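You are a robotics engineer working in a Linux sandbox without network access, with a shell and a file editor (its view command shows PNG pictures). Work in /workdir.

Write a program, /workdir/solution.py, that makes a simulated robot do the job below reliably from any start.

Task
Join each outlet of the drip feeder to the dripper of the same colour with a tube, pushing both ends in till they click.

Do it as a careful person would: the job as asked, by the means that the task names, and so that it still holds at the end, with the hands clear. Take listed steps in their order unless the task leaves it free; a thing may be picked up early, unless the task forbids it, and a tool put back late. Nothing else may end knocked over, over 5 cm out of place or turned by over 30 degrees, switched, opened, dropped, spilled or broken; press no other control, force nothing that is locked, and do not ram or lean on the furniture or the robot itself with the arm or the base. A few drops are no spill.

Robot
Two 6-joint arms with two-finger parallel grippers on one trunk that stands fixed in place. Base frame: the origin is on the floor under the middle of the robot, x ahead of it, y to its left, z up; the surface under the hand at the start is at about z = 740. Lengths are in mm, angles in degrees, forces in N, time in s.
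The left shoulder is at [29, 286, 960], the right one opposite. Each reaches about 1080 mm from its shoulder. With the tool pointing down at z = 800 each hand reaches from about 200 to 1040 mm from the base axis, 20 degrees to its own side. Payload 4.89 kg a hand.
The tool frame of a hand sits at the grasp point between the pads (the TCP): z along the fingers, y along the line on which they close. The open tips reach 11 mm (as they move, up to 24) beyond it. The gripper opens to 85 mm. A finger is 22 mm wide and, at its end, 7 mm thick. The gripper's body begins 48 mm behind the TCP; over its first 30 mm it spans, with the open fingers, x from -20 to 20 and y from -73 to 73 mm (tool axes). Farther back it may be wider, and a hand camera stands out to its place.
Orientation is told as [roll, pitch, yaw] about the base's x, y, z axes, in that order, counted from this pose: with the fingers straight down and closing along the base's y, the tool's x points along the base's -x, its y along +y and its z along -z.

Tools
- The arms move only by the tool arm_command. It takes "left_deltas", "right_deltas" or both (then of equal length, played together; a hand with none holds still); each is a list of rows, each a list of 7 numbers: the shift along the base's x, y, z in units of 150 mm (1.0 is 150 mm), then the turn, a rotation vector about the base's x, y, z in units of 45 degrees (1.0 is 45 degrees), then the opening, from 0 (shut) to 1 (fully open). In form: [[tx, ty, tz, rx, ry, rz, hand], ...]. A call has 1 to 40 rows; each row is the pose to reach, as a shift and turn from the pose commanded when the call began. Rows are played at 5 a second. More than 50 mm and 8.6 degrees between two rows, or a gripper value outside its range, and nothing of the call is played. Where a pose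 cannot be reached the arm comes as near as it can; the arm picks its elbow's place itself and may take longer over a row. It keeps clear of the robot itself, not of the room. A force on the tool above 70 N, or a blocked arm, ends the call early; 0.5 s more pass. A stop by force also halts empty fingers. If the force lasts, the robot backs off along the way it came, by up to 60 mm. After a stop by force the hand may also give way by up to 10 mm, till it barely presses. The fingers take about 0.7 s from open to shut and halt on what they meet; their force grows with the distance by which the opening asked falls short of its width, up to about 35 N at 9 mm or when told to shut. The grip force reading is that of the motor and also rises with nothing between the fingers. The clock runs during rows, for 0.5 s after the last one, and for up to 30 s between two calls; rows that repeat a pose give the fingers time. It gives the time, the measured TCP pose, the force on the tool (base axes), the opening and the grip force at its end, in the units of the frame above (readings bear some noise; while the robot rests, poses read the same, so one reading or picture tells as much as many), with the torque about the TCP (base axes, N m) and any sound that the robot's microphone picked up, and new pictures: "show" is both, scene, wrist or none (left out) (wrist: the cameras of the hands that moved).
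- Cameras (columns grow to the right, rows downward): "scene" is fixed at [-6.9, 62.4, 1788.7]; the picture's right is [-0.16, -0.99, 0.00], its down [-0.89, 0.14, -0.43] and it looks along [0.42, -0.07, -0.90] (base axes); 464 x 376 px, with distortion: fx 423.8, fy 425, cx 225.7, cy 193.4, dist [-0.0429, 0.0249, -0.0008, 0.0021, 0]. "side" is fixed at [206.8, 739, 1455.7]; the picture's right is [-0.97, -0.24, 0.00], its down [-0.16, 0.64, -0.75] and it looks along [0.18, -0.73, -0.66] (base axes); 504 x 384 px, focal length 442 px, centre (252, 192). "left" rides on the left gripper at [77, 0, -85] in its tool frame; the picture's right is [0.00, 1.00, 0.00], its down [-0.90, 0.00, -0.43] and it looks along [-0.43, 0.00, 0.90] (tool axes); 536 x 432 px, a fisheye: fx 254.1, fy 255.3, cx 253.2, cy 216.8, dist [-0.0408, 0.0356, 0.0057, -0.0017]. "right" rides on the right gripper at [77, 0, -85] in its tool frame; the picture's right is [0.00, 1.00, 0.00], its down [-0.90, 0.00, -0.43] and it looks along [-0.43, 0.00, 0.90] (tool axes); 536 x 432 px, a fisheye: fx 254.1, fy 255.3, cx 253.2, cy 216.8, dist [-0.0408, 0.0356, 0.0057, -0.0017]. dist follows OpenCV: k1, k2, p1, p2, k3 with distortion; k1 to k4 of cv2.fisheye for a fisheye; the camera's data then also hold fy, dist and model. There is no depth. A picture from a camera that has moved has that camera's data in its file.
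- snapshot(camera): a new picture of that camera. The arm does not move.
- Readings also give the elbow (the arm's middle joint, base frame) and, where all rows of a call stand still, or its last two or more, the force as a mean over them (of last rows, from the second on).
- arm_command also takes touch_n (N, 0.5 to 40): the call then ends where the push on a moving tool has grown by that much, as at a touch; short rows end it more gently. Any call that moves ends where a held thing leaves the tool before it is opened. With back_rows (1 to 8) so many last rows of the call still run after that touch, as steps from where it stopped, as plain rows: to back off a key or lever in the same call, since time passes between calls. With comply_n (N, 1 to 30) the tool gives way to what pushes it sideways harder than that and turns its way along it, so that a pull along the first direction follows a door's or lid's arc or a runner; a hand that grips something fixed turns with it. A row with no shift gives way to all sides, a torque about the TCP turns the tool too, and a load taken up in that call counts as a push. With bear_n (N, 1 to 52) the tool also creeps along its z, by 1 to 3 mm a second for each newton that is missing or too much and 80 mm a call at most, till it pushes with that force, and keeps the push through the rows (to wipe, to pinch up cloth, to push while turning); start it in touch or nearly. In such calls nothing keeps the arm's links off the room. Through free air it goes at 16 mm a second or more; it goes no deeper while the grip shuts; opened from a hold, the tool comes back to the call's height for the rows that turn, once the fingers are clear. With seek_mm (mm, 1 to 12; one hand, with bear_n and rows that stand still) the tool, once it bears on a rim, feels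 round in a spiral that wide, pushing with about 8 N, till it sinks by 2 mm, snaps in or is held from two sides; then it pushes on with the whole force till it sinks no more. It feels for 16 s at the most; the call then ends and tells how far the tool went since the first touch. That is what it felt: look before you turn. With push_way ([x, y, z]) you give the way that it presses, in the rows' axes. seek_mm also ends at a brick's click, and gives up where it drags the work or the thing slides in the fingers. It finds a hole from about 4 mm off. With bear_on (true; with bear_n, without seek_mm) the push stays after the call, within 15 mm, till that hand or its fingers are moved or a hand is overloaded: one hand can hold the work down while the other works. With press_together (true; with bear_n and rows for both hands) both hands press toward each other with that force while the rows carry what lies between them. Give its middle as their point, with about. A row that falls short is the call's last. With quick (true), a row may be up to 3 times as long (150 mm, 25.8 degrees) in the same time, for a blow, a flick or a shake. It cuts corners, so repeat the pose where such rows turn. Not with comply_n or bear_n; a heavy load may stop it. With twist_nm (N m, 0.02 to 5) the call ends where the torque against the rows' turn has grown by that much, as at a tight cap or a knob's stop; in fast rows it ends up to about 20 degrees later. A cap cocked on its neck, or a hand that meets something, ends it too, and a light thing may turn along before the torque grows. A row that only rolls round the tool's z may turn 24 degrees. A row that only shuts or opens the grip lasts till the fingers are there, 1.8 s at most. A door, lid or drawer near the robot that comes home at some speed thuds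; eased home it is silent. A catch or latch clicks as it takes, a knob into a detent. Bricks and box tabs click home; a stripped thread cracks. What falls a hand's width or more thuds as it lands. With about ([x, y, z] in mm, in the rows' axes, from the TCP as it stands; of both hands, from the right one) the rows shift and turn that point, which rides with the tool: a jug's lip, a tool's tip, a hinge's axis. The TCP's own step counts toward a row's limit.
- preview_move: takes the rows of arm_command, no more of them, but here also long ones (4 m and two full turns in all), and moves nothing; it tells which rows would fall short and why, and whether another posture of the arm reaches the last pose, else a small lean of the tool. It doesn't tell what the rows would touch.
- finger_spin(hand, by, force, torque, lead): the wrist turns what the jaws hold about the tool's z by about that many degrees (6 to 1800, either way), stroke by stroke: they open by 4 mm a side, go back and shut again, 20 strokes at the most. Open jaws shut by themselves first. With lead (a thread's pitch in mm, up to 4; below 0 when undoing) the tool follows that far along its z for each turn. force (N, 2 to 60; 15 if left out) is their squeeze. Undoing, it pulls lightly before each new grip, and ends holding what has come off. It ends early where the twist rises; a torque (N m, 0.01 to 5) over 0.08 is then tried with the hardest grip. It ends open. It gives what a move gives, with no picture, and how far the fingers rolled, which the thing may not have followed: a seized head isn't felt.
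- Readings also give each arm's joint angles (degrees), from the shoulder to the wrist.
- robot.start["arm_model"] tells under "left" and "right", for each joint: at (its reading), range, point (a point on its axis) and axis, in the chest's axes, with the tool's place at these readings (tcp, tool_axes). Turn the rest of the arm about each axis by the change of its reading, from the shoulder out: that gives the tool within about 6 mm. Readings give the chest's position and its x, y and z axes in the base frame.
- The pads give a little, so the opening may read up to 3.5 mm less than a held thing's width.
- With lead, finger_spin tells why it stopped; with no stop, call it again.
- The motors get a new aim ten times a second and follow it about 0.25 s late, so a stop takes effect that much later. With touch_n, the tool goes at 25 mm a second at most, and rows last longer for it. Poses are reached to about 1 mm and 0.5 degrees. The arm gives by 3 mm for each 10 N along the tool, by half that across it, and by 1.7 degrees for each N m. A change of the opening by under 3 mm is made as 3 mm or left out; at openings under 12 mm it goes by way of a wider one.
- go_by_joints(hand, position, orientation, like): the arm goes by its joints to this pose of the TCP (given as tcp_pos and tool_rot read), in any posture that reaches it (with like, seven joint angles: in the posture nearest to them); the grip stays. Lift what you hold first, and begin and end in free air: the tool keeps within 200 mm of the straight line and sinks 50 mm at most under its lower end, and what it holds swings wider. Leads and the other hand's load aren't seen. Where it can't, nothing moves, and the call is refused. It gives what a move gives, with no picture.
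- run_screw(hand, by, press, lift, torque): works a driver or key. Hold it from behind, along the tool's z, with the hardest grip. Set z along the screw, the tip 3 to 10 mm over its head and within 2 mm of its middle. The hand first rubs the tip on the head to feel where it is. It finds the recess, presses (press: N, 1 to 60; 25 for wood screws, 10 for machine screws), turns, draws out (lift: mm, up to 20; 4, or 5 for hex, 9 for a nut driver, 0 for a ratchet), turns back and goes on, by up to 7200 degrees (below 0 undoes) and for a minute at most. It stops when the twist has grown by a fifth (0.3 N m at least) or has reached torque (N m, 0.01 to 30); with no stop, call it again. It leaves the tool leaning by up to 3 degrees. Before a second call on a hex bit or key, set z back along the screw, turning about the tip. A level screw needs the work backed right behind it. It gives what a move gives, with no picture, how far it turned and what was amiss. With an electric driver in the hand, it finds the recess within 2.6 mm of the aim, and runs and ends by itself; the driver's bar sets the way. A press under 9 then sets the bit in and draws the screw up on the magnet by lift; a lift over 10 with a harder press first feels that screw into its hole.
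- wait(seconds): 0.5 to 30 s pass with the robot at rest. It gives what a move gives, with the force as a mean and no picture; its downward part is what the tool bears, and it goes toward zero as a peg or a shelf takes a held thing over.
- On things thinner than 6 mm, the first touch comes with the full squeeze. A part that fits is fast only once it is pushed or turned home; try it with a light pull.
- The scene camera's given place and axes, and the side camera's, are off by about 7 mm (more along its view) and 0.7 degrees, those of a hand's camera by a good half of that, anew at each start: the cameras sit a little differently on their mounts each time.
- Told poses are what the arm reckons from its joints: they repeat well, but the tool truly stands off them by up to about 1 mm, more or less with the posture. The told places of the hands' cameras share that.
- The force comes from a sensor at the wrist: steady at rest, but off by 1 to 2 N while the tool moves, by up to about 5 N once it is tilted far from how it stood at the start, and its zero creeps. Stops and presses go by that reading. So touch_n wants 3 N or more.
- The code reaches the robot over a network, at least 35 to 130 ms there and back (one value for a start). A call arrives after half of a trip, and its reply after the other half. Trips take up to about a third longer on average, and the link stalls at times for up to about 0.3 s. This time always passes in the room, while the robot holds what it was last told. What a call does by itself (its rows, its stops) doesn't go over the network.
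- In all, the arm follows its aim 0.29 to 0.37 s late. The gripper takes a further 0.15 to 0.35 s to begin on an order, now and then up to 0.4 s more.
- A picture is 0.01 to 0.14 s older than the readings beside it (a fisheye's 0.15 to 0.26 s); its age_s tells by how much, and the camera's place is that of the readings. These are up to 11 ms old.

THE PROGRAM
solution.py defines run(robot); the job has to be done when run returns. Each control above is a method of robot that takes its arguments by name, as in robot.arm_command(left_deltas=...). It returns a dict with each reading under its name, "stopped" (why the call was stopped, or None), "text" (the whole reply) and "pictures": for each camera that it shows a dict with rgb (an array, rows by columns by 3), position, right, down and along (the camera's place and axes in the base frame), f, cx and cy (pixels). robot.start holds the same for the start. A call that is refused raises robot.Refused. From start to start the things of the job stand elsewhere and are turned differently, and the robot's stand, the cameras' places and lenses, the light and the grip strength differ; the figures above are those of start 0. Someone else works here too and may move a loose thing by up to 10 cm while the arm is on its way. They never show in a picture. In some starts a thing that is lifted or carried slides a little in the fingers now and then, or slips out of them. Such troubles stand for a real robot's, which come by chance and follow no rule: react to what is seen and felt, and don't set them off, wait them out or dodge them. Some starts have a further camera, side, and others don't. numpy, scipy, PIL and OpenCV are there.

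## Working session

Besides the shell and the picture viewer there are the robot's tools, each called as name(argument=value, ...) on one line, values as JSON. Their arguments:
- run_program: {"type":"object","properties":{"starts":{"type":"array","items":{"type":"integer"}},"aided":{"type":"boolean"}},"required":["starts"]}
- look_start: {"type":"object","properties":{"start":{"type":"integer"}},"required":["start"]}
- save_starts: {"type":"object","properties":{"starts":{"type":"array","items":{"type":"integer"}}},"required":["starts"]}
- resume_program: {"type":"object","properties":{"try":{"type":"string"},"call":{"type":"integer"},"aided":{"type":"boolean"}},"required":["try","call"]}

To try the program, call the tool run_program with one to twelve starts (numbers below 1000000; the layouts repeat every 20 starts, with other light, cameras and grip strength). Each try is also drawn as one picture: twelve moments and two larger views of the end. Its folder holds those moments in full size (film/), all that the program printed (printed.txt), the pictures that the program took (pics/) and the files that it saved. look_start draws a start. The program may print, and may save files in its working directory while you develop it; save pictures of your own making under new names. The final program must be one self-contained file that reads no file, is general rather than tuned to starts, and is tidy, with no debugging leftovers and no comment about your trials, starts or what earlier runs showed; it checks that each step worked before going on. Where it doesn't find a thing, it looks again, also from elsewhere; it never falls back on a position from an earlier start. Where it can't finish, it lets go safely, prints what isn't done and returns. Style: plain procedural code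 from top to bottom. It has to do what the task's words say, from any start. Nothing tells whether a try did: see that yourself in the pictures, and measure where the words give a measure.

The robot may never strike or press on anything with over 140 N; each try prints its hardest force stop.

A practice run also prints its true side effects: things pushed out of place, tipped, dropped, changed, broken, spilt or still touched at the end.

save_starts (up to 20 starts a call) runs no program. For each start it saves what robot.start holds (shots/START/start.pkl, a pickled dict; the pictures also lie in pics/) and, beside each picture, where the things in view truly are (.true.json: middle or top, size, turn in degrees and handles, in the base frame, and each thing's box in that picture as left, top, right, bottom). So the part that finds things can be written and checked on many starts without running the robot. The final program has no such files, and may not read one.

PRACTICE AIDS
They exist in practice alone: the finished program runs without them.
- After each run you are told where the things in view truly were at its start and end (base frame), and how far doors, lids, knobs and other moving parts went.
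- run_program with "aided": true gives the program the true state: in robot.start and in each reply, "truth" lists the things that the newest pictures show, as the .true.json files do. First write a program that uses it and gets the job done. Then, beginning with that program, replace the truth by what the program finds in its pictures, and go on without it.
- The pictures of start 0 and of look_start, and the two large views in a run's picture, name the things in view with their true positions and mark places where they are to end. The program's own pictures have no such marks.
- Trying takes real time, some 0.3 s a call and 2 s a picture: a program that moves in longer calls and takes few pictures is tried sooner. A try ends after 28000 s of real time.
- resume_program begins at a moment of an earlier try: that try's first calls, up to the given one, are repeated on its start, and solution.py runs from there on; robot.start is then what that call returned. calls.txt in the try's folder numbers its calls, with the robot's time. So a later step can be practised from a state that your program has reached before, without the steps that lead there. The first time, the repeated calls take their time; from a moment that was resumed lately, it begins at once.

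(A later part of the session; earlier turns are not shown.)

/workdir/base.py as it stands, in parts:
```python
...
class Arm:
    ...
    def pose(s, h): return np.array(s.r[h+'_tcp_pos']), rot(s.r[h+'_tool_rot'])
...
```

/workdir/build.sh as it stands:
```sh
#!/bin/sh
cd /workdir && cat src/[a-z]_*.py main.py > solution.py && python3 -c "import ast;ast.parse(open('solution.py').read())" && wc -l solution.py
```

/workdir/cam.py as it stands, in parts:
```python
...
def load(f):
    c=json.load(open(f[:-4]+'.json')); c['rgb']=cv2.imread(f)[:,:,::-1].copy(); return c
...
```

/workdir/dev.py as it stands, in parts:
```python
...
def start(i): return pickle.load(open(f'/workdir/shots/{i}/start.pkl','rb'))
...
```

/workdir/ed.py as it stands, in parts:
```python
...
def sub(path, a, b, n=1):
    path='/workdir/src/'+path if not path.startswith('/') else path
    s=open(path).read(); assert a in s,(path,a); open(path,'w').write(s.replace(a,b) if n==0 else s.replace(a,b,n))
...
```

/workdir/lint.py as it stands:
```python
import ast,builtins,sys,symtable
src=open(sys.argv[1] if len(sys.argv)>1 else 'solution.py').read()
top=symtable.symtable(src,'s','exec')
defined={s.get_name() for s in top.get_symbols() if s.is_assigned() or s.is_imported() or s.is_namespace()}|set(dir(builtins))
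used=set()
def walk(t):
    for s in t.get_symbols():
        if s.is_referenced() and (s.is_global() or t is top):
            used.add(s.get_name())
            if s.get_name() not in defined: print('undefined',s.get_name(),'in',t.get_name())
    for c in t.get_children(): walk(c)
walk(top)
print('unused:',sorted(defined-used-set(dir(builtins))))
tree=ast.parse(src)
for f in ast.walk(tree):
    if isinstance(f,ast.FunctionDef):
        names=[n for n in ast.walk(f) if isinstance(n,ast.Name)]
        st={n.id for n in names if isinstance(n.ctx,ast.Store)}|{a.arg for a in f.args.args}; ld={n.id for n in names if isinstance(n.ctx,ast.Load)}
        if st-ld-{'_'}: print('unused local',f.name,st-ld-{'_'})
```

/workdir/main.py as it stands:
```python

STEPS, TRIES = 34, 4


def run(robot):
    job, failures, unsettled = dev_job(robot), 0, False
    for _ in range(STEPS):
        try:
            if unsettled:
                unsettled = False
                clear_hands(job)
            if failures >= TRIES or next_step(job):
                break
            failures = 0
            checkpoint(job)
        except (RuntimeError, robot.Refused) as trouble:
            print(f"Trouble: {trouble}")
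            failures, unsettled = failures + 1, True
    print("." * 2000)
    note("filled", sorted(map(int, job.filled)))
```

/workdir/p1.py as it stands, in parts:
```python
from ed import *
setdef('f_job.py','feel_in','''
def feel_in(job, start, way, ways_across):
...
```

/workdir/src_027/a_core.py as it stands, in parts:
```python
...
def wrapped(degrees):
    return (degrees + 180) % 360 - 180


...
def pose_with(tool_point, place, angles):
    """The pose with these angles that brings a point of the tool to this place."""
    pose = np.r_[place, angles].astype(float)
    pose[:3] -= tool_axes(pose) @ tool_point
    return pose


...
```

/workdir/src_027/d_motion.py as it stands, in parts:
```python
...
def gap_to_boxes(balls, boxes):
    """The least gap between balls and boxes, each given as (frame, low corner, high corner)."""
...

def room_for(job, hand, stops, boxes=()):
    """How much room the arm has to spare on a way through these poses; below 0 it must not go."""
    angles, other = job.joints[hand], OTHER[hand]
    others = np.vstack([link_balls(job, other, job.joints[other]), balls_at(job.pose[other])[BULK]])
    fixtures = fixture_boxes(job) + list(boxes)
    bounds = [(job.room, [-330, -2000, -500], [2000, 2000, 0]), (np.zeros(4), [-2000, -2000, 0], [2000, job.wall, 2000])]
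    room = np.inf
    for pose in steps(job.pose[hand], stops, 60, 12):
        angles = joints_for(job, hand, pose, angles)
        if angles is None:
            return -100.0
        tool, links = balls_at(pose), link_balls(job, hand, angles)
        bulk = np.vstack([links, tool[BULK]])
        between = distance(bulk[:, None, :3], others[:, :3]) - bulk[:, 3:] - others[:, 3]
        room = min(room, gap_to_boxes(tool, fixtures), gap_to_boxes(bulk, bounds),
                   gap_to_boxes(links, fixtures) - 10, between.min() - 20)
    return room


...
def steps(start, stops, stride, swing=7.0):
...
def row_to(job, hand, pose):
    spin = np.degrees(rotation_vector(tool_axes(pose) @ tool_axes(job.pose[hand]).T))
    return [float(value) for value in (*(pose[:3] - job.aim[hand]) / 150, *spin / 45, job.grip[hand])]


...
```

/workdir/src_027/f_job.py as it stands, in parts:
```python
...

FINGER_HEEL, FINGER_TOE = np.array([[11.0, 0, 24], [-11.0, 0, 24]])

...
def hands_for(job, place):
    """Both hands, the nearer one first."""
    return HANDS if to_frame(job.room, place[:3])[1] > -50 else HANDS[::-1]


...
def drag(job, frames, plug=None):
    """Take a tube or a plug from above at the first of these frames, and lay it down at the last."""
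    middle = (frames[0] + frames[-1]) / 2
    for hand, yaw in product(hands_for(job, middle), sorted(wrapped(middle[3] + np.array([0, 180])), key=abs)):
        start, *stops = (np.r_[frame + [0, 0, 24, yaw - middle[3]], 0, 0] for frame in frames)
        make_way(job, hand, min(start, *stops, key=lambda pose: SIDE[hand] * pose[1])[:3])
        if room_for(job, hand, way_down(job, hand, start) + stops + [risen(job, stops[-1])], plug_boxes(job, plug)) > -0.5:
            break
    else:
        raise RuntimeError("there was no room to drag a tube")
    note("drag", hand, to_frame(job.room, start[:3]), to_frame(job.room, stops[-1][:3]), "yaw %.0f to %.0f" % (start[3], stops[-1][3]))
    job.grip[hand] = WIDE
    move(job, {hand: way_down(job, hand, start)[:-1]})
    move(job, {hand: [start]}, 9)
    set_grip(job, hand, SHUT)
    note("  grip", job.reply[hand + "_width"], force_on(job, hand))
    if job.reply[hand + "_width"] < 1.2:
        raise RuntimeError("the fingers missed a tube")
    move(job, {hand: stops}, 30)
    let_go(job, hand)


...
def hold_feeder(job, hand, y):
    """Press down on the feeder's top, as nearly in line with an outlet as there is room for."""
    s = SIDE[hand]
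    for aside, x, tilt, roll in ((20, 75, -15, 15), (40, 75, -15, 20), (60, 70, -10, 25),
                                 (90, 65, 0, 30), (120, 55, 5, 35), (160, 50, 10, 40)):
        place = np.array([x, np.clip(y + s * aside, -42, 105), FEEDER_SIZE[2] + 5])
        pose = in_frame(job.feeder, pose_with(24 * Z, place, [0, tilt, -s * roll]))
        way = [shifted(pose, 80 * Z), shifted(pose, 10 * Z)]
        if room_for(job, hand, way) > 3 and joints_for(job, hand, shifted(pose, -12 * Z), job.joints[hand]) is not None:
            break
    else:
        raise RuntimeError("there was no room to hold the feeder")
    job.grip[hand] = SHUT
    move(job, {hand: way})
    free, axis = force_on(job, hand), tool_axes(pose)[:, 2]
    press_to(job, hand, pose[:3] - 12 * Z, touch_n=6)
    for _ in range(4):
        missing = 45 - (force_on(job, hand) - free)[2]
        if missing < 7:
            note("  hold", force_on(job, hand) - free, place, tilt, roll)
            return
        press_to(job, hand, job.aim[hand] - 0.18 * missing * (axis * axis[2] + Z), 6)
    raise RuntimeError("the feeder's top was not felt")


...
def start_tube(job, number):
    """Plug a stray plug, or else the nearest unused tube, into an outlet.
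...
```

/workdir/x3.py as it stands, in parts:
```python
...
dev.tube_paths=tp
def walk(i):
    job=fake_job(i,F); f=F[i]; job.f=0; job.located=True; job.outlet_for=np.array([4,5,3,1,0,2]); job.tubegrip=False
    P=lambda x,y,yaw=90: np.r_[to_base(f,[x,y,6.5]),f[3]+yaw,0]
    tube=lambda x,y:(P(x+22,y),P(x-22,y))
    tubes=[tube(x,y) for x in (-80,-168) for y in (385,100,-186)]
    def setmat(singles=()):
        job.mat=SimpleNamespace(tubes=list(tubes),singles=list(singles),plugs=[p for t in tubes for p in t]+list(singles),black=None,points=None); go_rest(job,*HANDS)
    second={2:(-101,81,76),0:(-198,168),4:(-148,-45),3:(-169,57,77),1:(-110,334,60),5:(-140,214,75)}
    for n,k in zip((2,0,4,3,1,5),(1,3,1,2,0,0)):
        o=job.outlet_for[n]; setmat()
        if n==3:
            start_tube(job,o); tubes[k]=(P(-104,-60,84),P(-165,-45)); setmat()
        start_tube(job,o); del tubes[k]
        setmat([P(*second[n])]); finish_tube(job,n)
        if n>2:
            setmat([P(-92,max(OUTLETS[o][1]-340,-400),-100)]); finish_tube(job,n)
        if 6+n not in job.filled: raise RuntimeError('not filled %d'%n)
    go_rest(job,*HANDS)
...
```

```bash
cd /workdir && cat runs/028_start3/out.txt; tail -42 runs/028_start3/solution.py; python3 - <<'E'
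import pickle,collections
d=pickle.load(open('runs/026_start3/previews.pkl','rb'))
print(type(d),len(d))
s=set()
import re
for x in d:
    t=[y for y in (x if isinstance(x,(tuple,list)) else [x]) if isinstance(y,(str,dict))]
    k=re.sub(r'[-\d.]+','N',str(t))
    if k not in s: s.add(k); print(str(x)[:700])
    if len(s)>7: break
E
```

```text
[70, 170, 130] |AA AA oo oo  |AA AA oo oo  |oo oo oo oo  |oo xx oo oo  |oo oo oo oo  |oo xx oo oo 
[50, 170, 250] |AA AA oo oo  |AA AA oo oo  |oo oo oo oo  |oo xx oo oo  |oo oo oo oo  |oo xx oo oo 
[0, 200, 250] |AA AA oo AA  |AA AA oo oo  |oo oo oo oo  |oo xx oo oo  |oo oo oo oo  |oo xx oo oo 
[-50, 200, 300] |AA AA oo AA  |AA AA oo AA  |oo oo oo AA  |oo xx oo oo  |oo oo oo oo  |oo xx oo oo 
[100, 170, 330] |AA AA oo oo  |AA AA oo oo  |oo oo oo oo  |oo xx oo oo  |oo oo oo oo  |oo xx oo oo 
[-60, 230, 150] |AA AA oo AA  |AA AA oo AA  |oo oo oo AA  |AA xx oo oo  |oo oo oo oo  |oo xx oo oo def checkpoint(job):
    d = {k: v for k, v in vars(job).items() if k != "robot"}
    d["mat"] = SimpleNamespace(tubes=job.mat.tubes)
    pickle.dump((DEV.calls, d), open("state_%03d.pkl" % DEV.calls, "wb"))
    note("checkpoint call", DEV.calls)
def restore(robot):
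    import glob
    for path in sorted(glob.glob("/workdir/runs/*/state_*.pkl"), reverse=True):
        calls, d = pickle.load(open(path, "rb"))
        r = d["reply"]
        if abs(r["t"] - robot.start["t"]) < 3 and all(distance(r[h + "_tcp_pos"], robot.start[h + "_tcp_pos"]) < 0.8 for h in HANDS):
            DEV.calls = calls
            job = DEV.job = SimpleNamespace(**{"located": True, "popped": False, **d}); job.robot = Counted(robot); job.mat.tubes = [t[:2] for t in job.mat.tubes]
            note("restored", path)
            return job
    raise SystemExit("no state")
FR=np.array([[440.6, -63.2, 749.0, -0.4], [451.2, -70.3, 749.0, 0.6], [479.3, -8.7, 749.0, 2.0], [512.3, -167.1, 749.0, 4.0], [528.7, 20.5, 749.0, -5.6], [625.6, -169.3, 749.0, -2.2]])

def run(robot):
    job = dev_job(robot)
    job.room = job.feeder = FR[0]
    go_rest(job, *HANDS)
    out = []
    for aside in ([70,170,130],[50,170,250],[0,200,250],[-50,200,300],[100,170,330],[-60,230,150]):
      line = str(aside)
      for f in FR:
        job.room = job.feeder = f
        line += " |"
        for hand, spot in (("left", (-190, -231)), ("left", (-146, -330)), ("right", (-140, 214)), ("right", (-150, 330))):
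            other = OTHER[hand]
            P = shifted(rest_pose(job, other), np.array(aside) * [1, SIDE[other], 1])
            ok = 0
            for yaw in (-90, 90):
                s = in_frame(f, np.array([*spot, 24, yaw, 0, 0.]))
                way = [job.pose[hand]] * 2 + steps(job.pose[hand], way_down(job, hand, s), 80, 20)
                w2 = [(P + job.pose[other]) / 2] + [P] * (len(way) - 1)
                t = robot.preview_move(**{hand + "_deltas": [row_to(job, hand, p) for p in way], other + "_deltas": [row_to(job, other, p) for p in w2]})["text"]
                line += "o" if "short" not in t else "A" if "other arm" in t else "b" if "body" in t else "x"
            line += " "
      out.append(line)
    open("out.txt", "w").write("\n".join(out))
    print("." * 2000)
<class 'list'> 260
('left', array([292.80501935, 165.21681837, 780.12169049, -68.07108326,
         0.        ,  12.38266732]), array([ 32.09623496,  11.21054653, 150.92100594, 169.47233164,
        99.99736699, -36.60962104]), {'stopped': None, 'text': 'every row is in reach', 'every row is in reach': '', 'truth': [{'name': 'drip tube', 'centre': [274.0, 190.0, 752.0], 'corners': [[255.0, 103.0, 751.0], [288.0, 99.0, 751.0], [297.0, 294.0, 755.0], [253.0, 295.0, 755.0]], 'top_z': 755.0}, {'name': 'tube end', 'centre': [253.0, 315.0, 755.0], 'size': [13.0, 13.0, 42.0], 'yaw': 40.0, 'tilt': 90, 'foot_top_z': [749.0, 762.0]}, {'name': 'tube end', 'centre': [297.0, 314.0, 755.0], 'size': [13.0, 13.0, 42.0], 'yaw'
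('right', array([ 288.86265085, -344.50365878,  842.95312393,  112.10974879,
         32.        ,  -14.91784499]), array([ -49.90653457,  -27.48204879,  156.83622007,  101.32058774,
         68.19529091, -171.81670438]), {'stopped': None, 'text': "right hand would fall short: row 7, 8, 9 (row 7: the arm would meet the robot's body; short by 22.0 mm and 15.0 degrees; another posture of the arm reaches the last pose)", 'right hand would fall short': "row 7, 8, 9 (row 7: the arm would meet the robot's body; short by 22.0 mm and 15.0 degrees; another posture of the arm reaches the last pose)", 'truth': [{'name': 'drip tube', 'centre': [274.0, 190.0, 752.0], 'corners': [[255.0, 103.0, 751.0], [2
('right', array([ 352.96640585, -388.09115226,  928.80314837,  130.16572191,
        -39.53825636,    0.        ]), array([   4.53696231,  -21.65877295,  157.82573439,  161.92458105,
        121.18448532, -132.95367217]), {'stopped': None, 'text': 'every row is in reach', 'every row is in reach': '', 'truth': [{'name': 'drip tube', 'centre': [274.0, 190.0, 752.0], 'corners': [[255.0, 103.0, 751.0], [288.0, 99.0, 751.0], [297.0, 294.0, 755.0], [253.0, 295.0, 755.0]], 'top_z': 755.0}, {'name': 'tube end', 'centre': [253.0, 315.0, 755.0], 'size': [13.0, 13.0, 42.0], 'yaw': 40.0, 'tilt': 90, 'foot_top_z': [749.0, 762.0]}, {'name': 'tube end', 'centre': [297.0, 314.0, 755.0], 'size': [13.0, 13.0,
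('left', array([ 343.36710632,  365.36281019,  891.07736479, -155.67238459,
        -22.13554578,    0.        ]), array([ -12.69658677,  -32.26686776,  160.23483593,  149.78772004,
         94.35215588, -169.20141185]), {'stopped': None, 'text': "left hand would fall short: row 12 (row 12: the arm would meet the robot's body; short by 6.0 mm and 4.0 degrees; no clear posture reaches the last pose from here; it does with the tool turned by [13.0, 6.0, 6.0] degrees about the base axes)", 'left hand would fall short': "row 12 (row 12: the arm would meet the robot's body; short by 6.0 mm and 4.0 degrees; no clear posture reaches the last pose from here; it does with the tool turned by [13.0, 6.
('right', array([ 360.12854588, -278.06202149,  859.43432477,  157.18225615,
        -54.6648203 ,    0.        ]), array([  29.01769384,   34.18427184,  161.38194987,  236.73327275,
        129.94780967, -143.73976532]), {'stopped': None, 'text': "right hand would fall short: row 12 (row 12: the arm would meet the robot's body; short by 5.0 mm and 6.0 degrees; no clear posture reaches the last pose from here; it does with the tool turned by [1.0, -12.0, 9.0] degrees about the base axes)", 'right hand would fall short': "row 12 (row 12: the arm would meet the robot's body; short by 5.0 mm and 6.0 degrees; no clear posture reaches the last pose from here; it does with the tool turned by [1.0,
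('left', array([300.50796379, 113.25193158, 814.07445589, -61.92243346,
        32.        ,  -4.74772049]), array([ 13.67862204,  12.85061188, 160.6275292 , 193.05658475,
        63.75448545, -42.25948146]), {'stopped': None, 'text': "left hand would fall short: row 5 (row 5: the arm would meet the robot's body; short by 13.0 mm and 4.0 degrees; another posture of the arm reaches the last pose)", 'left hand would fall short': "row 5 (row 5: the arm would meet the robot's body; short by 13.0 mm and 4.0 degrees; another posture of the arm reaches the last pose)", 'truth': [{'name': 'drip tube', 'centre': [274.0, 190.0, 752.0], 'corners': [[255.0, 103.0, 751.0], [288.0, 99.0, 751.0], [297.0, 2
('right', array([ 242.31249793, -424.37155492,  829.96243125,  -89.93434301,
         32.        ,   -9.49931271]), array([ -2.67856608, -14.77549734, 160.75017853, 138.18871944,
       122.41429336,  86.7944428 ]), {'stopped': None, 'text': "right hand would fall short: row 6, 7 (row 6: the arm would meet the robot's body; short by 13.0 mm and 5.0 degrees; no clear posture reaches the last pose from here; it does with the tool turned by [-1.0, 13.0, -8.0] degrees about the base axes)", 'right hand would fall short': "row 6, 7 (row 6: the arm would meet the robot's body; short by 13.0 mm and 5.0 degrees; no clear posture reaches the last pose from here; it does with the tool turned by [-1.0,
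('left', array([221.01866574, 286.94200582, 866.99044999, -83.80260236,
        32.        , -11.08280825]), array([ -45.55975722,  -52.19486707,  157.4917918 ,   76.24806771,
         72.16233413, -130.82313628]), {'stopped': None, 'text': "left hand would fall short: row 6, 7 (row 6: the arm would meet the robot's body; short by 30.0 mm and 11.0 degrees; no clear posture reaches the last pose from here; it does with the tool turned by [-6.0, 25.0, -15.0] degrees about the base axes)", 'left hand would fall short': "row 6, 7 (row 6: the arm would meet the robot's body; short by 30.0 mm and 11.0 degrees; no clear posture reaches the last pose from here; it does with the tool turned by [-6.0,
```

```bash
cd /workdir && python3 - <<'E'
from ed import *
sub('f_job.py','''    for hand, yaw in product(hands_for(job, middle), sorted(wrapped(middle[3] + np.array([0, 180])), key=abs)):
        start, *stops = (np.r_[frame + [0, 0, 24, yaw - middle[3]], 0, 0] for frame in frames)
''','''    yaws = sorted(wrapped(middle[3] + np.array([0, 180])), key=abs)
    for hand, tilt, yaw in product(hands_for(job, middle), (0, -15, -28, 15), yaws):
        rise = FINGER_HEEL[0] * abs(np.sin(np.radians(tilt))) * Z
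        start, *stops = (pose_with(FINGER_END, frame[:3] + rise, [frame[3] + yaw - middle[3], tilt, 0]) for frame in frames)
''')
sub('f_job.py','FINGER_HEEL, FINGER_TOE = np.array([[11.0, 0, 24], [-11.0, 0, 24]])','FINGER_HEEL, FINGER_END, FINGER_TOE = np.array([[11.0, 0, 24], [0, 0, 24], [-11, 0, 24]])')
sub('f_job.py','pose_with(24 * Z, place, [0, tilt, -s * roll])','pose_with(FINGER_END, place, [0, tilt, -s * roll])')
sub('f_job.py','''"yaw %.0f to %.0f" % (start[3], stops[-1][3]))''','''"yaw %.0f to %.0f" % (start[3], stops[-1][3]), "tilt", tilt)''')
sub('d_motion.py','''                   gap_to_boxes(links, fixtures) - 10, between.min() - 20)
    return room
''','''                   gap_to_boxes(links, fixtures) - 10, between.min() - 20)
    return room if room < -1 or in_reach(job, hand, stops) else -100.0
''')
sub('d_motion.py','''def room_for(job, hand''','''def in_reach(job, hand, stops):
    """Whether the robot, too, finds that the arm gets through these poses."""
    rows = [row_to(job, hand, pose) for pose in steps(job.pose[hand], stops, 200, 45)]
    return "short" not in job.robot.preview_move(**{hand + "_deltas": rows[:40]})["text"]


def room_for(job, hand''')
s=open('dev.py').read()
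if 'def in_reach' not in s: open('dev.py','a').write('\ndef in_reach(*a): return True\n')
s=open('x3.py').read()
s=s.replace("start_tube(job,o); tubes[k]=(P(-104,-60,84),P(-165,-45)); setmat()","tubes[k]=(P(-163,-186),P(-190,-186)) if NEAR else tubes[k]; setmat(); start_tube(job,o); tubes[k]=(P(-104,-60,84),P(-165,-45)); setmat()").replace("def walk(i):","import os; NEAR=int(os.environ.get('NEAR',0))\ndef walk(i):")
open('x3.py','w').write(s)
E
export OMP_NUM_THREADS=1; (python3 x3.py 3 16 17 14 > a.txt &  NEAR=1 python3 x3.py 3 16 17 14 > b.txt; wait); cat a.txt b.txt
```

```text
3 ok 35s d2 52.5/12/50 | d0 52.5/12/110 | drag right [-148, -56, 24] [-90, -389, 26] -90 to 80 tilt 0 | pick [-92, -400, 6] right 32.0 -5.0 -100.0 | d4 -37.5/12/110 | drag right [-190, -191, 26] [-165, -50, 28] 90 to 90 tilt -15 | drag right [-171, 46, 24] [-90, -389, 26] -103 to 80 tilt 0 | pick [-92, -400, 6] right 32.0 -5.0 -100.0 | d3 -30.0/13/110 | d1 30.0/13/110 | drag right [-143, 203, 24] [-90, -349, 26] -105 to 80 tilt 0 | pick [-92, -360, 6] right 32.0 0.0 -100.0 | d5 -15.0/16/50
16 ok 31s d2 52.5/12/50 | d0 52.5/12/110 | drag right [-148, -56, 24] [-90, -389, 26] -90 to 80 tilt 0 | pick [-92, -400, 6] right 32.0 -5.0 -100.0 | d4 -30.0/13/110 | drag right [-190, -191, 26] [-165, -50, 28] 90 to 90 tilt -15 | drag right [-171, 46, 24] [-90, -389, 26] -103 to 80 tilt 0 | pick [-92, -400, 6] right 32.0 -5.0 -100.0 | d3 -30.0/13/110 | d1 30.0/14/110 | drag right [-143, 203, 24] [-90, -349, 26] -105 to 80 tilt 0 | pick [-92, -360, 6] right 32.0 0.0 -100.0 | d5 -7.5/17/50
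17 ok 24s d2 52.5/12/50 | d0 52.5/12/110 | drag right [-148, -56, 24] [-90, -389, 26] -89 to 81 tilt 0 | pick [-92, -400, 6] right 32.0 0.0 -99.0 | d4 -22.5/9/110 | drag right [-190, -191, 26] [-165, -50, 28] 91 to 91 tilt -15 | drag right [-171, 46, 24] [-90, -389, 26] -102 to 81 tilt 0 | pick [-92, -400, 6] right 32.0 0.0 -99.0 | d3 -30.0/13/110 | d1 30.0/14/110 | drag right [-143, 203, 24] [-90, -349, 26] -104 to 81 tilt 0 | pick [-92, -360, 6] right 32.0 0.0 -99.0 | d5 0.0/18/50
14 ok 25s d2 52.5/12/50 | d0 52.5/12/110 | drag right [-148, -56, 24] [-90, -389, 26] -89 to 81 tilt 0 | pick [-92, -400, 6] right 32.0 0.0 -99.0 | d4 -15.0/16/110 | drag right [-190, -191, 26] [-165, -50, 28] 91 to 91 tilt -15 | drag right [-171, 46, 24] [-90, -389, 26] -102 to 81 tilt 0 | pick [-92, -400, 6] right 32.0 0.0 -99.0 | d3 -30.0/13/110 | d1 30.0/14/110 | drag right [-143, 203, 24] [-90, -349, 26] -104 to 81 tilt 0 | pick [-92, -360, 6] right 32.0 0.0 -99.0 | d5 0.0/17/50
3 ok 34s d2 52.5/12/50 | d0 52.5/12/110 | drag right [-148, -56, 24] [-90, -389, 26] -90 to 80 tilt 0 | pick [-92, -400, 6] right 32.0 -5.0 -100.0 | d4 -37.5/12/110 | drag right [-190, -191, 26] [-165, -50, 28] 90 to 90 tilt -15 | drag right [-171, 46, 24] [-90, -389, 26] -103 to 80 tilt 0 | pick [-92, -400, 6] right 32.0 -5.0 -100.0 | d3 -30.0/13/110 | d1 30.0/13/110 | drag right [-143, 203, 24] [-90, -349, 26] -105 to 80 tilt 0 | pick [-92, -360, 6] right 32.0 0.0 -100.0 | d5 -15.0/16/50
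16 ok 32s d2 52.5/12/50 | d0 52.5/12/110 | drag right [-148, -56, 24] [-90, -389, 26] -90 to 80 tilt 0 | pick [-92, -400, 6] right 32.0 -5.0 -100.0 | d4 -30.0/13/110 | drag right [-190, -221, 26] [-165, -80, 28] 90 to 90 tilt -28 | drag right [-171, 46, 24] [-90, -389, 26] -103 to 80 tilt 0 | pick [-92, -400, 6] right 32.0 -5.0 -100.0 | d3 -30.0/13/110 | d1 30.0/14/110 | drag right [-143, 203, 24] [-90, -349, 26] -105 to 80 tilt 0 | pick [-92, -360, 6] right 32.0 0.0 -100.0 | d5 -7.5/17/50
17 ok 26s d2 52.5/12/50 | d0 52.5/12/110 | drag right [-148, -56, 24] [-90, -389, 26] -89 to 81 tilt 0 | pick [-92, -400, 6] right 32.0 0.0 -99.0 | d4 -22.5/9/110 | drag right [-190, -221, 26] [-165, -80, 28] 91 to 91 tilt -28 | drag right [-171, 46, 24] [-90, -389, 26] -102 to 81 tilt 0 | pick [-92, -400, 6] right 32.0 0.0 -99.0 | d3 -30.0/13/110 | d1 30.0/14/110 | drag right [-143, 203, 24] [-90, -349, 26] -104 to 81 tilt 0 | pick [-92, -360, 6] right 32.0 0.0 -99.0 | d5 0.0/18/50
14 ok 25s d2 52.5/12/50 | d0 52.5/12/110 | drag right [-148, -56, 24] [-90, -389, 26] -89 to 81 tilt 0 | pick [-92, -400, 6] right 32.0 0.0 -99.0 | d4 -15.0/16/110 | drag right [-190, -191, 26] [-165, -50, 28] 91 to 91 tilt -15 | drag right [-171, 46, 24] [-90, -389, 26] -102 to 81 tilt 0 | pick [-92, -400, 6] right 32.0 0.0 -99.0 | d3 -30.0/13/110 | d1 30.0/14/110 | drag right [-143, 203, 24] [-90, -349, 26] -104 to 81 tilt 0 | pick [-92, -360, 6] right 32.0 0.0 -99.0 | d5 0.0/17/50
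```

```bash
cd /workdir && ./build.sh && python3 lint.py
```

```text
1396 solution.py
unused: ['run', 'time', 'traceback', 'truth_held']
unused local truth_near {'job'}
```

run_program(starts=[83,70])

```text
start 83: the program ran to its end; ended at 819 s after 670 calls; force stops 0; side effects: none; picture: runs/029_start83/film.png
truly, at the start (base frame, mm): drip tube middle [274.0, 190.0, 752.0]; tube end middle [253.0, 315.0, 755.0], turned 40.0 degrees; tube end middle [297.0, 314.0, 755.0], turned 32.0 degrees; drip tube middle [272.0, -95.0, 752.0]; tube end middle [251.0, 30.0, 755.0], turned 40.0 degrees; tube end middle [295.0, 29.0, 755.0], turned 32.0 degrees; drip tube middle [270.0, -380.0, 752.0]; tube end middle [249.0, -255.0, 755.0], turned 40.0 degrees; tube end middle [293.0, -256.0, 755.0], turned 32.0 degrees; drip tube middle [362.0, 189.0, 752.0]; tube end middle [341.0, 314.0, 755.0], turned 40.0 degrees; tube end middle [385.0, 313.0, 755.0], turned 32.0 degrees; drip tube middle [360.0, -96.0, 752.0]; tube end middle [339.0, 29.0, 755.0], turned 40.0 degrees; tube end middle [383.0, 28.0, 755.0], turned 32.0 degrees; drip tube middle [358.0, -381.0, 752.0]
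truly, at the end (base frame, mm): drip tube middle [250.0, -124.0, 731.0]; tube end middle [174.0, -114.0, 562.0], turned -71.0 degrees; tube end middle [432.0, -83.0, 791.0], turned 102.0 degrees; drip tube middle [362.0, 90.0, 841.0]; tube end middle [472.0, 142.0, 839.0], turned -120.0 degrees; tube end middle [432.0, -2.0, 791.0], turned 104.0 degrees; drip tube middle [386.0, -213.0, 816.0]; tube end middle [469.0, -268.0, 840.0], turned 151.0 degrees; tube end middle [431.0, -122.0, 791.0], turned 76.0 degrees; drip tube middle [366.0, 140.0, 852.0]; tube end middle [473.0, 221.0, 839.0], turned -137.0 degrees; tube end middle [433.0, 38.0, 791.0], turned 127.0 degrees; drip tube middle [407.0, 136.0, 828.0]; tube end middle [473.0, 301.0, 839.0], turned -124.0 degrees; tube end middle [432.0, -42.0, 791.0], turned 83.0 degrees; drip tube middle [413.0, -263.0, 813.0]
 25.4
right_joint angles: [-33.8, -51.5, 0.0, 152.7, 98.1, 86.5, 48.8]
right_elbow: [-212.1, -229.1, 1225.0]
right hand out of reach, approached as far as the arm can: row 5 (row 5: the arm would meet the robot's body; short by 3.0 mm and 8.0 degrees)
right joints allow a turn about the tool's z of: [0.0, -10.0]
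chest position: [0.0, 0.1, 960.0]
chest axes: [[1.0, 0.0, 0.0], [0.0, 1.0, 0.0], [0.0, 0.0, 1.0]]
Trouble: an arm fell short of its goal
................................................................................................................................................................................................................................................................................................................................................................................................................................................................................................................................................................................................................................................................................................................................................................................................................................................................................................................................................................................................................................................................................................................................................................................................................................................................................................................................................................................................................................................................................................................................................................................................................................................................................................................................................................................................................................................................................................................................................................................................................................................................................
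  819 filled [0, 1, 2, 3, 4, 5, 6, 7, 8, 9, 10]

start 70: the program ran to its end; ended at 775 s after 612 calls; force stops 0; side effects: none; picture: runs/029_start70/film.png
truly, at the start (base frame, mm): drip tube middle [327.0, 72.0, 752.0]; tube end middle [296.0, 195.0, 755.0], turned 45.0 degrees; tube end middle [340.0, 198.0, 755.0], turned 36.0 degrees; drip tube middle [346.0, -212.0, 752.0]; tube end middle [316.0, -89.0, 755.0], turned 45.0 degrees; tube end middle [360.0, -86.0, 755.0], turned 36.0 degrees; drip tube middle [366.0, -497.0, 752.0]; tube end middle [335.0, -374.0, 755.0], turned 45.0 degrees; tube end middle [379.0, -371.0, 755.0], turned 36.0 degrees; drip tube middle [414.0, 78.0, 752.0]; tube end middle [384.0, 201.0, 755.0], turned 45.0 degrees; tube end middle [428.0, 204.0, 755.0], turned 36.0 degrees; drip tube middle [434.0, -206.0, 752.0]; tube end middle [404.0, -83.0, 755.0], turned 45.0 degrees; tube end middle [448.0, -80.0, 755.0], turned 36.0 degrees; drip tube middle [454.0, -490.0, 752.0]
truly, at the end (base frame, mm): drip tube middle [381.0, -299.0, 763.0]; tube end middle [243.0, -264.0, 748.0], turned -33.0 degrees; tube end middle [505.0, -187.0, 791.0], turned -72.0 degrees; drip tube middle [422.0, -20.0, 838.0]; tube end middle [528.0, 39.0, 840.0], turned -121.0 degrees; tube end middle [499.0, -107.0, 791.0], turned 143.0 degrees; drip tube middle [464.0, -320.0, 823.0]; tube end middle [556.0, -369.0, 839.0], turned 157.0 degrees; tube end middle [507.0, -227.0, 791.0], turned 79.0 degrees; drip tube middle [422.0, 31.0, 847.0]; tube end middle [522.0, 119.0, 839.0], turned -127.0 degrees; tube end middle [497.0, -67.0, 791.0], turned -155.0 degrees; drip tube middle [464.0, 29.0, 826.0]; tube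 end middle [517.0, 199.0, 839.0], turned -120.0 degrees; tube end middle [502.0, -147.0, 791.0], turned 86.0 degrees; drip tube middle [486.0, -371.0, 815.0]
  push 9 0 depth 6.8 load 0.8 [-0.7] False
  714   push 9 0 depth 10.4 load 0.9 [-0.2] False
Trouble: a plug did not go into its socket
  734 over 0 tubes sure 1.00 [[-271.2, -72.6, 6.5, 63.7, 0.0]]
Trouble: there was no room to drag a tube
  749 over 0 tubes sure 1.00 [[-269.6, -71.2, 6.5, 63.7, 0.0]]
Trouble: there was no room to drag a tube
  763 over 0 tubes sure 1.00 [[-269.6, -71.2, 6.5, 63.7, 0.0]]
Trouble: there was no room to drag a tube
..............................................................................................................................................................................................................................................................................................................................................................................................................................................................................................................................................................................................................................................................................................................................................................................................................................................................................................................................................................................................................................................................................................................................................................................................................................................................................................................................................................................................................................................................................................................................................................................................................................................................................................................................................................................................................................................................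..................................................................................................................................................................................................................
  774 filled [0, 1, 2, 3, 4, 5, 6, 7, 8, 9, 10]
```

```bash
cd /workdir; python3 show.py 029_start83 340 | cut -c1-420; echo; python3 show.py 029_start70 340 | cut -c1-420
```

```text
347 in hand [0 -1.4 0.5 0 4.7] tip 1.5 match 0.86 | socket [-0.5 0.2 0 ] clarity 1.03 drift 1.4 | probe [0 0.] 0
     push (0,0) 1.9/2 3.5/5 5.9/7 7.0/12 | heard snap
     push (0,0) 10.9/8! | checkpoint call 301
362 over 3 tubes sure 1.00 []
362 drag right [-189.5 -219.6 26.4] [-165 -79.7 28.4] yaw 90 to 90 tilt -28 | grip 3.8 [-1.2 0.3 -0.7] | checkpoint call 314
384 over 3 tubes sure 0.94 []
384 pick [-116.8 -57.1 6.5 82.8 0.0] right 8 0 82.5 | fit [-118.3 -59.1 8.1 85.1 1.0] match 0.90 | near [-118.7 -59.8 8.0 84.7 -2.4] match 0.92 | near flat [-118.7 -59.6 8.2 85.0 -0.0] match 0.92 | down [0.1 0.2 0.4 0.1 0 0 ] [-0.3 0.3 -0.6] | grip 12.8 held [-14.5 0 22.2 180 8 ] y 0.1
399 outlet 1 50 55 | in hand [0 -1.1 1.1 0 1.2] tip 1.4 match 0.86 | socket [0 0.8 0.8] clarity 0.38 drift 1.1 | hold [-2.7 9.6 41.5] [75 -40 125.] -15 15 | probe [0 0.] 0
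     push (0,0) 1.4/2 2.7/4 5.4/6 6.5/10 | heard snap
     push (0,0) 11.3/8! | checkpoint call 348
427 over 2 tubes sure 1.00 [[-165.4 56.4 6.5 75.3 0.0]]
427 drag right [-168.2 45.7 24 ] [-90.1 -389.2 26 ] yaw -105 to 80 tilt 0 | grip 12.8 [0.3 0.2 -0.6] | checkpoint call 362
455 over 2 tubes sure 1.00 [[-109.0 -399.6 6.5 -104.7 0.0]]
455 pick [-109.0 -399.6 6.5 -104.7 0.0] right 32 -5 -105.0 | fit [-110.0 -399.4 3.3 -111.5 5.5] match 0.84 | near [-110.2 -397.0 5.3 -109.3 -0.3] match 0.89 | near flat [-110.2 -397.0 5.3 -109.3 -0.0] match 0.89 | down [0.3 0.3 0.1 -0.4 0.2 -0.1] [-0.6 0.3 -0.3] | grip 12.8 held [-9.3 0 33.3 180 32.2] y 0.3
471 dripper 3 yaw -30.0 room 13 height 110 | in hand [0 -1.2 0 0 3.4] tip 0.7 match 0.90 | socket [0 0.4 0 ] clarity 0.78 drift 1.2 | probe [0 0.] 0
     push (0,0) 2.1/2 3.1/4 5.8/6 7.1/12 | heard snap
     push (0,0) 11.2/8! | checkpoint call 400
497 over 2 tubes sure 1.00 []
497 pick [-57.3 385.7 6.5 90.3 0.0] left 15 0 90.0 | fit [-57.5 384.6 7.5 89.6 -0.5] match 0.87 | near [-56.9 386.0 5.8 89.6 -0.4] match 0.89 | near flat [-56.9 386.0 5.8 89.6 -0.0] match 0.89 | down [0.2 0.1 0.6 -0.3 -0.3 0 ] [1.1 -0.2 0.7] | grip 12.8 held [-14 0 25.9 180 14.6] y 0.3
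512 outlet 5 50 55 | in hand [0 -0.2 1.5 0 3.9] tip 2.3 match 0.71 | socket [0 0.1 0.2] clarity 0.37 drift 0.2 | hold [-6.8 -9.8 42.6] [75 80 125.] -15 15 | probe [0 0.] 0
     push (0,0) 2.7/0 3.9/1 5.8/5 8.5/7 9.4/11 10.4/14 | heard snap
     push (0,0) 13.9/9! | checkpoint call 438
545 over 1 tubes sure 1.00 [[-111.6 333.0 6.5 60.3 0.0]]
545 pick [-111.6 333.0 6.5 60.3 0.0] left 32 0 60.0 | fit [-112.2 331.9 6.4 59.4 -6.9] match 0.87 | near [-110.1 334.6 4.5 61.0 -4.9] match 0.87 | near flat [-109.5 335.5 4.6 61.1 -0.0] match 0.85 | down [0.5 0.1 -0.1 -0.1 0 0 ] [1.4 0.1 1.2] | grip 12.8 held [-9.5 0 32.1 180 32 ] y 0.4
559 dripper 1 yaw 30.0 room 13 height 110 | in hand [0 0.2 -0.4 0 3 ] tip 0.3 match 0.83 | socket [0.6 0 0 ] clarity 0.78 drift -0.2 | probe [0 0.] 0
     push (0,0) 3.0/0 5.2/1 6.9/3 9.3/6 9.7/15 10.8/19 | behind 8.0 [-3.1 -1.1 3.2]
     push (9,0) 1.1/10 | heard snap
     push (9,0) 5.6/6! | checkpoint call 484
592 over 1 tubes sure 1.00 []
592 pick [-145.8 386.8 6.5 90.3 0.0] left 25 0 90.0 | fit [-145.0 385.0 7.3 89.1 -1.5] match 0.91 | near [-144.7 386.0 6.1 89.3 -2.1] match 0.90 | near flat [-144.7 386.3 6.2 89.5 -0.0] match 0.89 | down [0.1 -1 0.7 -0.3 -0.2 0 ] [1.2 -0.6 0.6] | grip 12.8 held [-13.1 0 29.9 180 24.8] y 0.0
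606 outlet 2 50 55 | in hand [0 -0.6 1.3 0 3 ] tip 1.9 match 0.65 | socket [0 0.3 0.3] clarity 0.28 drift 0.6 | hold [-3.1 -7.8 43.1] [75 -40 125.] -15 15 | probe [0 0.] 0
     push (0,0) 2.3/-0 4.5/2 6.2/6 8.4/7 9.4/12 10.4/16 | heard snap
     push (0,0) 14.4/10! | checkpoint call 522
639 over 0 tubes sure 1.00 [[-133.3 178.4 6.5 60.3 0.0]]
645 drag left [-141.9 163.5 26 ] [-89 -343 28.] yaw -120 to 80 tilt -15 | grip 12.8 [0.4 0.1 5.3] | checkpoint call 539
677 over 0 tubes sure 1.00 [[-112.2 -360.7 6.5 -104.7 0.0]]
677 pick [-112.2 -360.7 6.5 -104.7 0.0] right 32 0 -105.0 | fit [-113.4 -362.0 4.2 -109.8 4.5] match 0.86 | near [-113.6 -360.2 5.2 -108.2 -0.9] match 0.89 | near flat [-113.6 -360.3 5.3 -108.3 -0.0] match 0.88 | down [0.6 0.1 0.3 -0.1 0.4 0.2] [-0.8 0.3 -0.7] | grip 12.8 held [-9.9 0 32.1 180 32.1] y -0.4
692 dripper 5 yaw -15.0 room 10 height 55
698 short t: 698.3
Trouble: an arm fell short of its goal
714 over 0 tubes sure 1.00 [[-125.6 -355.8 6.5 -112.2 0.0]]
714 pick [-125.6 -355.8 6.5 -112.2 0.0] right 32 0 -112.5 | fit [-126.0 -357.0 4.5 -113.3 4.7] match 0.83 | near [-126.0 -355.7 5.2 -112.1 -1.4] match 0.89 | near flat [-126.1 -355.9 5.4 -112.0 -0.0] match 0.88 | down [-0.3 0.1 0.2 0.1 0.2 0.1] [-0.6 0.1 -0.3] | grip 12.8 held [-9.8 0 31.9 180 32.2] y 0.3
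728 dripper 5 yaw 0.0 room 18 height 55
734 short t: 733.9
Trouble: an arm fell short of its goal
750 over 0 tubes sure 1.00 [[-130.1 -354.3 6.5 -112.2 0.0]]
750 pick [-130.1 -354.3 6.5 -112.2 0.0] right 32 0 -112.5 | fit [-130.7 -354.9 4.5 -114.1 4.6] match 0.84 | near [-130.7 -353.4 5.6 -112.7 -0.7] match 0.88 | near flat [-130.8 -353.4 5.7 -112.8 -0.0] match 0.88 | down [0.1 0.3 -0.1 -0.2 -0.2 -0.2] [-0.6 0.3 -0.7] | grip 12.8 held [-10.7 0 31.5 180 31.8] y 0.2
764 dripper 5 yaw 15.0 room 16 height 55
770 short t: 770.0
Trouble: an arm fell short of its goal
786 over 0 tubes sure 1.00 [[-137.6 -352.8 6.5 -112.2 0.0]]
786 pick [-137.6 -352.8 6.5 -112.2 0.0] right 32 0 -112.5 | fit [-138.5 -352.1 4.4 -116.4 4.6] match 0.84 | near [-138.5 -350.6 5.3 -115.0 -1.0] match 0.89 | near flat [-138.6 -350.6 5.5 -115.2 -0.0] match 0.89 | down [-0.5 -0.1 0.6 0.2 -0.2 0.1] [-0.3 0.1 -0.2] | grip 12.8 held [-9.6 0 32 180 31.8] y 0.3
801 dripper 5 yaw 22.5 room 14 height 55
Trouble: row 1 steps farther than a row can; nothing moved
812 short t: 811.5
Trouble: an arm fell short of its goal
819 filled [0 1 2 3 4 5 6 7 8 9 10]

343 near [-120.9 -422.3 6.9 -110.6 -1.2] match 0.88 | near flat [-120.9 -422.4 7.1 -110.7 -0.0] match 0.88 | down [-0.2 -0.4 0.3 -0.1 0 0.2] [0.6 1.2 0.3] | grip 12.9 held [-10.2 0 30.9 180 32 ] y 0.1
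347 dripper 4 yaw -22.5 room 14 height 110 | in hand [0 -0.2 -0.6 0 -1.7] tip -0.9 match 0.89 | socket [0.3 0.1 0 ] clarity 1.33 drift 0.2 | probe [0 0.] 0
     push (0,0) 0.9/6 1.0/10 | probe [2.5 0 ] 0
     push (0,0) 0.6/11 | probe [-2.5 0 ] 0
     push (0,0) 2.3/2 3.3/4 5.8/7 6.8/14 8.3/20 | heard snap
     push (0,0) 12.3/14! | checkpoint call 308
387 over 3 tubes sure 1.00 []
387 drag right [-190.8 -190.2 26 ] [-165 -49.8 28 ] yaw 98 to 94 tilt -15 | grip 12.9 [-0.1 0.7 2.2] | checkpoint call 321
408 over 3 tubes sure 0.94 []
408 pick [-99.2 -66.7 6.5 78.7 0.0] right 8 0 82.5 | fit [-99.0 -67.3 8.0 77.8 2.3] match 0.88 | near [-98.7 -66.8 7.1 77.4 0.3] match 0.92 | near flat [-98.7 -66.8 7.1 77.3 0.0] match 0.92 | down [0.1 0 0.1 -0.1 0 0.1] [0.8 0 0 ] | grip 12.9 held [-14.7 0 21.8 180 8 ] y 0.1
423 outlet 1 50 55 | in hand [0 0.1 -0.5 0 0.1] tip -0.5 match 0.83 | socket [0 0.2 0.7] clarity 0.39 drift -0.1 | hold [-5.4 14 38.6] [75 -40 125.] -15 15 | probe [0 0.] 0
     push (0,0) 2.5/4 3.8/5 6.3/7 7.6/12 | heard snap
     push (0,0) 11.8/9! | checkpoint call 356
453 over 2 tubes sure 1.00 [[-166.1 58.0 6.5 78.7 0.0]]
453 drag right [-168.3 47.2 24 ] [-90.1 -389.2 26 ] yaw -98 to 84 tilt 0 | grip 12.9 [0.6 0.2 1.5] | checkpoint call 370
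482 over 2 tubes sure 1.00 [[-111.9 -398.6 6.5 -108.8 0.0]]
482 pick [-111.9 -398.6 6.5 -108.8 0.0] right 32 0 -105.0 | fit [-111.9 -396.8 9.4 -109.2 0.2] match 0.88 | near [-111.4 -398.4 6.7 -108.8 -1.2] match 0.88 | near flat [-111.5 -398.6 6.8 -108.9 -0.0] match 0.87 | down [-0.8 -0.2 -0.4 -0.3 -0.1 0.1] [-0.1 0.3 0.3] | grip 12.9 held [-10.6 0 30.2 180 31.9] y 0.8
497 dripper 3 yaw -30.0 room 10 height 110 | in hand [0 0 1.1 0 1.9] tip 1.5 match 0.89 | socket [0.3 0.1 0 ] clarity 1.00 drift 0.0 | probe [0 0.] 0
     push (0,0) 2.4/2 3.6/5 6.4/6 7.9/12 | heard snap
     push (0,0) 12.0/8! | checkpoint call 407
523 over 2 tubes sure 1.00 []
523 pick [-57.2 384.6 6.5 86.2 0.0] left 15 0 90.0 | fit [-58.6 383.9 8.0 89.1 -0.3] match 0.89 | near [-58.1 385.2 6.4 88.9 -2.2] match 0.91 | near flat [-58.1 385.3 6.7 89.2 -0.0] match 0.90 | down [0.1 -0.6 0.3 -0.1 -0.3 0 ] [-1.5 -0.5 -0.7] | grip 12.9 held [-14.9 0 25 180 14.7] y 0.1
538 outlet 5 50 55 | in hand [0 -0.2 1.6 0 2.7] tip 2.1 match 0.77 | socket [0 0.3 0.6] clarity 0.37 drift 0.2 | hold [-4.5 -7.5 42.4] [75 80 125.] -15 15 | probe [0 0.] 0
     push (0,0) 2.0/1 3.9/4 6.5/4 7.7/8 9.1/14 | heard snap
     push (0,0) 13.3/8! | checkpoint call 443
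571 over 1 tubes sure 1.00 [[-110.9 331.1 6.5 56.2 0.0]]
571 pick [-110.9 331.1 6.5 56.2 0.0] left 32 0 60.0 | fit [-111.6 330.9 5.2 58.3 -8.0] match 0.84 | near [-111.7 331.6 5.7 59.0 -6.6] match 0.84 | near flat [-110.7 333.2 5.7 59.4 -0.0] match 0.79 | down [-0.2 -0.6 0.3 0.2 -0.2 -0.1] [-1.5 -1.2 -0.6] | grip 13.2 held [-10.8 0 32 180 31.8] y -0.1
586 dripper 1 yaw 37.5 room 10 height 110 | in hand [0 -0.7 0.8 0 4.7] tip 1.8 match 0.86 | socket [0.3 0.1 0 ] clarity 0.91 drift 0.7 | probe [0 0.] 0
     push (0,0) 3.1/-0 4.3/2 5.8/6 8.4/8 9.8/14 10.4/18 | heard snap
     push (0,0) 14.1/14! | checkpoint call 485
614 over 1 tubes sure 1.00 []
614 pick [-144.4 384.4 6.5 86.2 0.0] left 15 0 90.0 | fit [-145.6 385.1 6.4 89.0 1.6] match 0.89 | near [-145.8 385.1 6.3 88.7 -1.6] match 0.92 | near flat [-145.9 385.2 6.6 88.9 -0.0] match 0.92 | down [-0.2 0.4 -0.2 0.1 0.1 0.1] [-0.7 0.1 0.9] | grip 13.2 held [-13.8 0 24.6 180 15.1] y -0.2
629 outlet 2 50 55 | in hand [0 -0.3 -0.6 0 -2.1] tip -1.0 match 0.79 | socket [0 0.7 0.7] clarity 0.19 drift 0.3 | hold [-5.8 -6.6 44 ] [75 -40 125.] -15 15 | probe [0 0.] 0
     push (0,0) 3.2/2 4.1/4 7.0/5 8.0/8 9.5/15 | heard snap
     push (0,0) 13.8/8! | checkpoint call 522
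662 over 0 tubes sure 1.00 [[-155.6 188.0 6.5 -116.3 0.0]]
665 pick [-155.6 188.0 6.5 -116.3 0.0] right 32 0 -112.5 | fit [-152.5 188.2 3.4 -106.5 -6.3] match 0.60 | near [-151.9 191.5 4.8 -105.4 -9.7] match 0.78 | near flat [-152.3 189.7 5.4 -105.0 -0.0] match 0.77 | down [0.5 0 -0.7 -0.1 0.1 0 ] [-0.4 0.4 1 ] | grip 12.9 held [-10.3 0 31.4 180 32.1] y -0.4
680 dripper 5 yaw 0.0 room 18 height 55 | in hand [0 0 0.7 0 1.6] tip 1.1 match 0.72 | socket [0.7 0 0 ] clarity 0.58 drift 0.0 | probe [0 0.] 0
     push (0,0) 0.8/4 2.2/6 4.0/8 5.9/11 8.0/14 8.9/17 9.4/23 9.4/26 | behind 0.0 [1.3 -0.4 -0.5]
     push (9,0) 3.3/0 6.8/1 10.4/1
Trouble: a plug did not go into its socket
734 over 0 tubes sure 1.00 [[-271.2 -72.6 6.5 63.7 0.0]]
Trouble: there was no room to drag a tube
749 over 0 tubes sure 1.00 [[-269.6 -71.2 6.5 63.7 0.0]]
Trouble: there was no room to drag a tube
763 over 0 tubes sure 1.00 [[-269.6 -71.2 6.5 63.7 0.0]]
Trouble: there was no room to drag a tube
774 filled [0 1 2 3 4 5 6 7 8 9 10]
```

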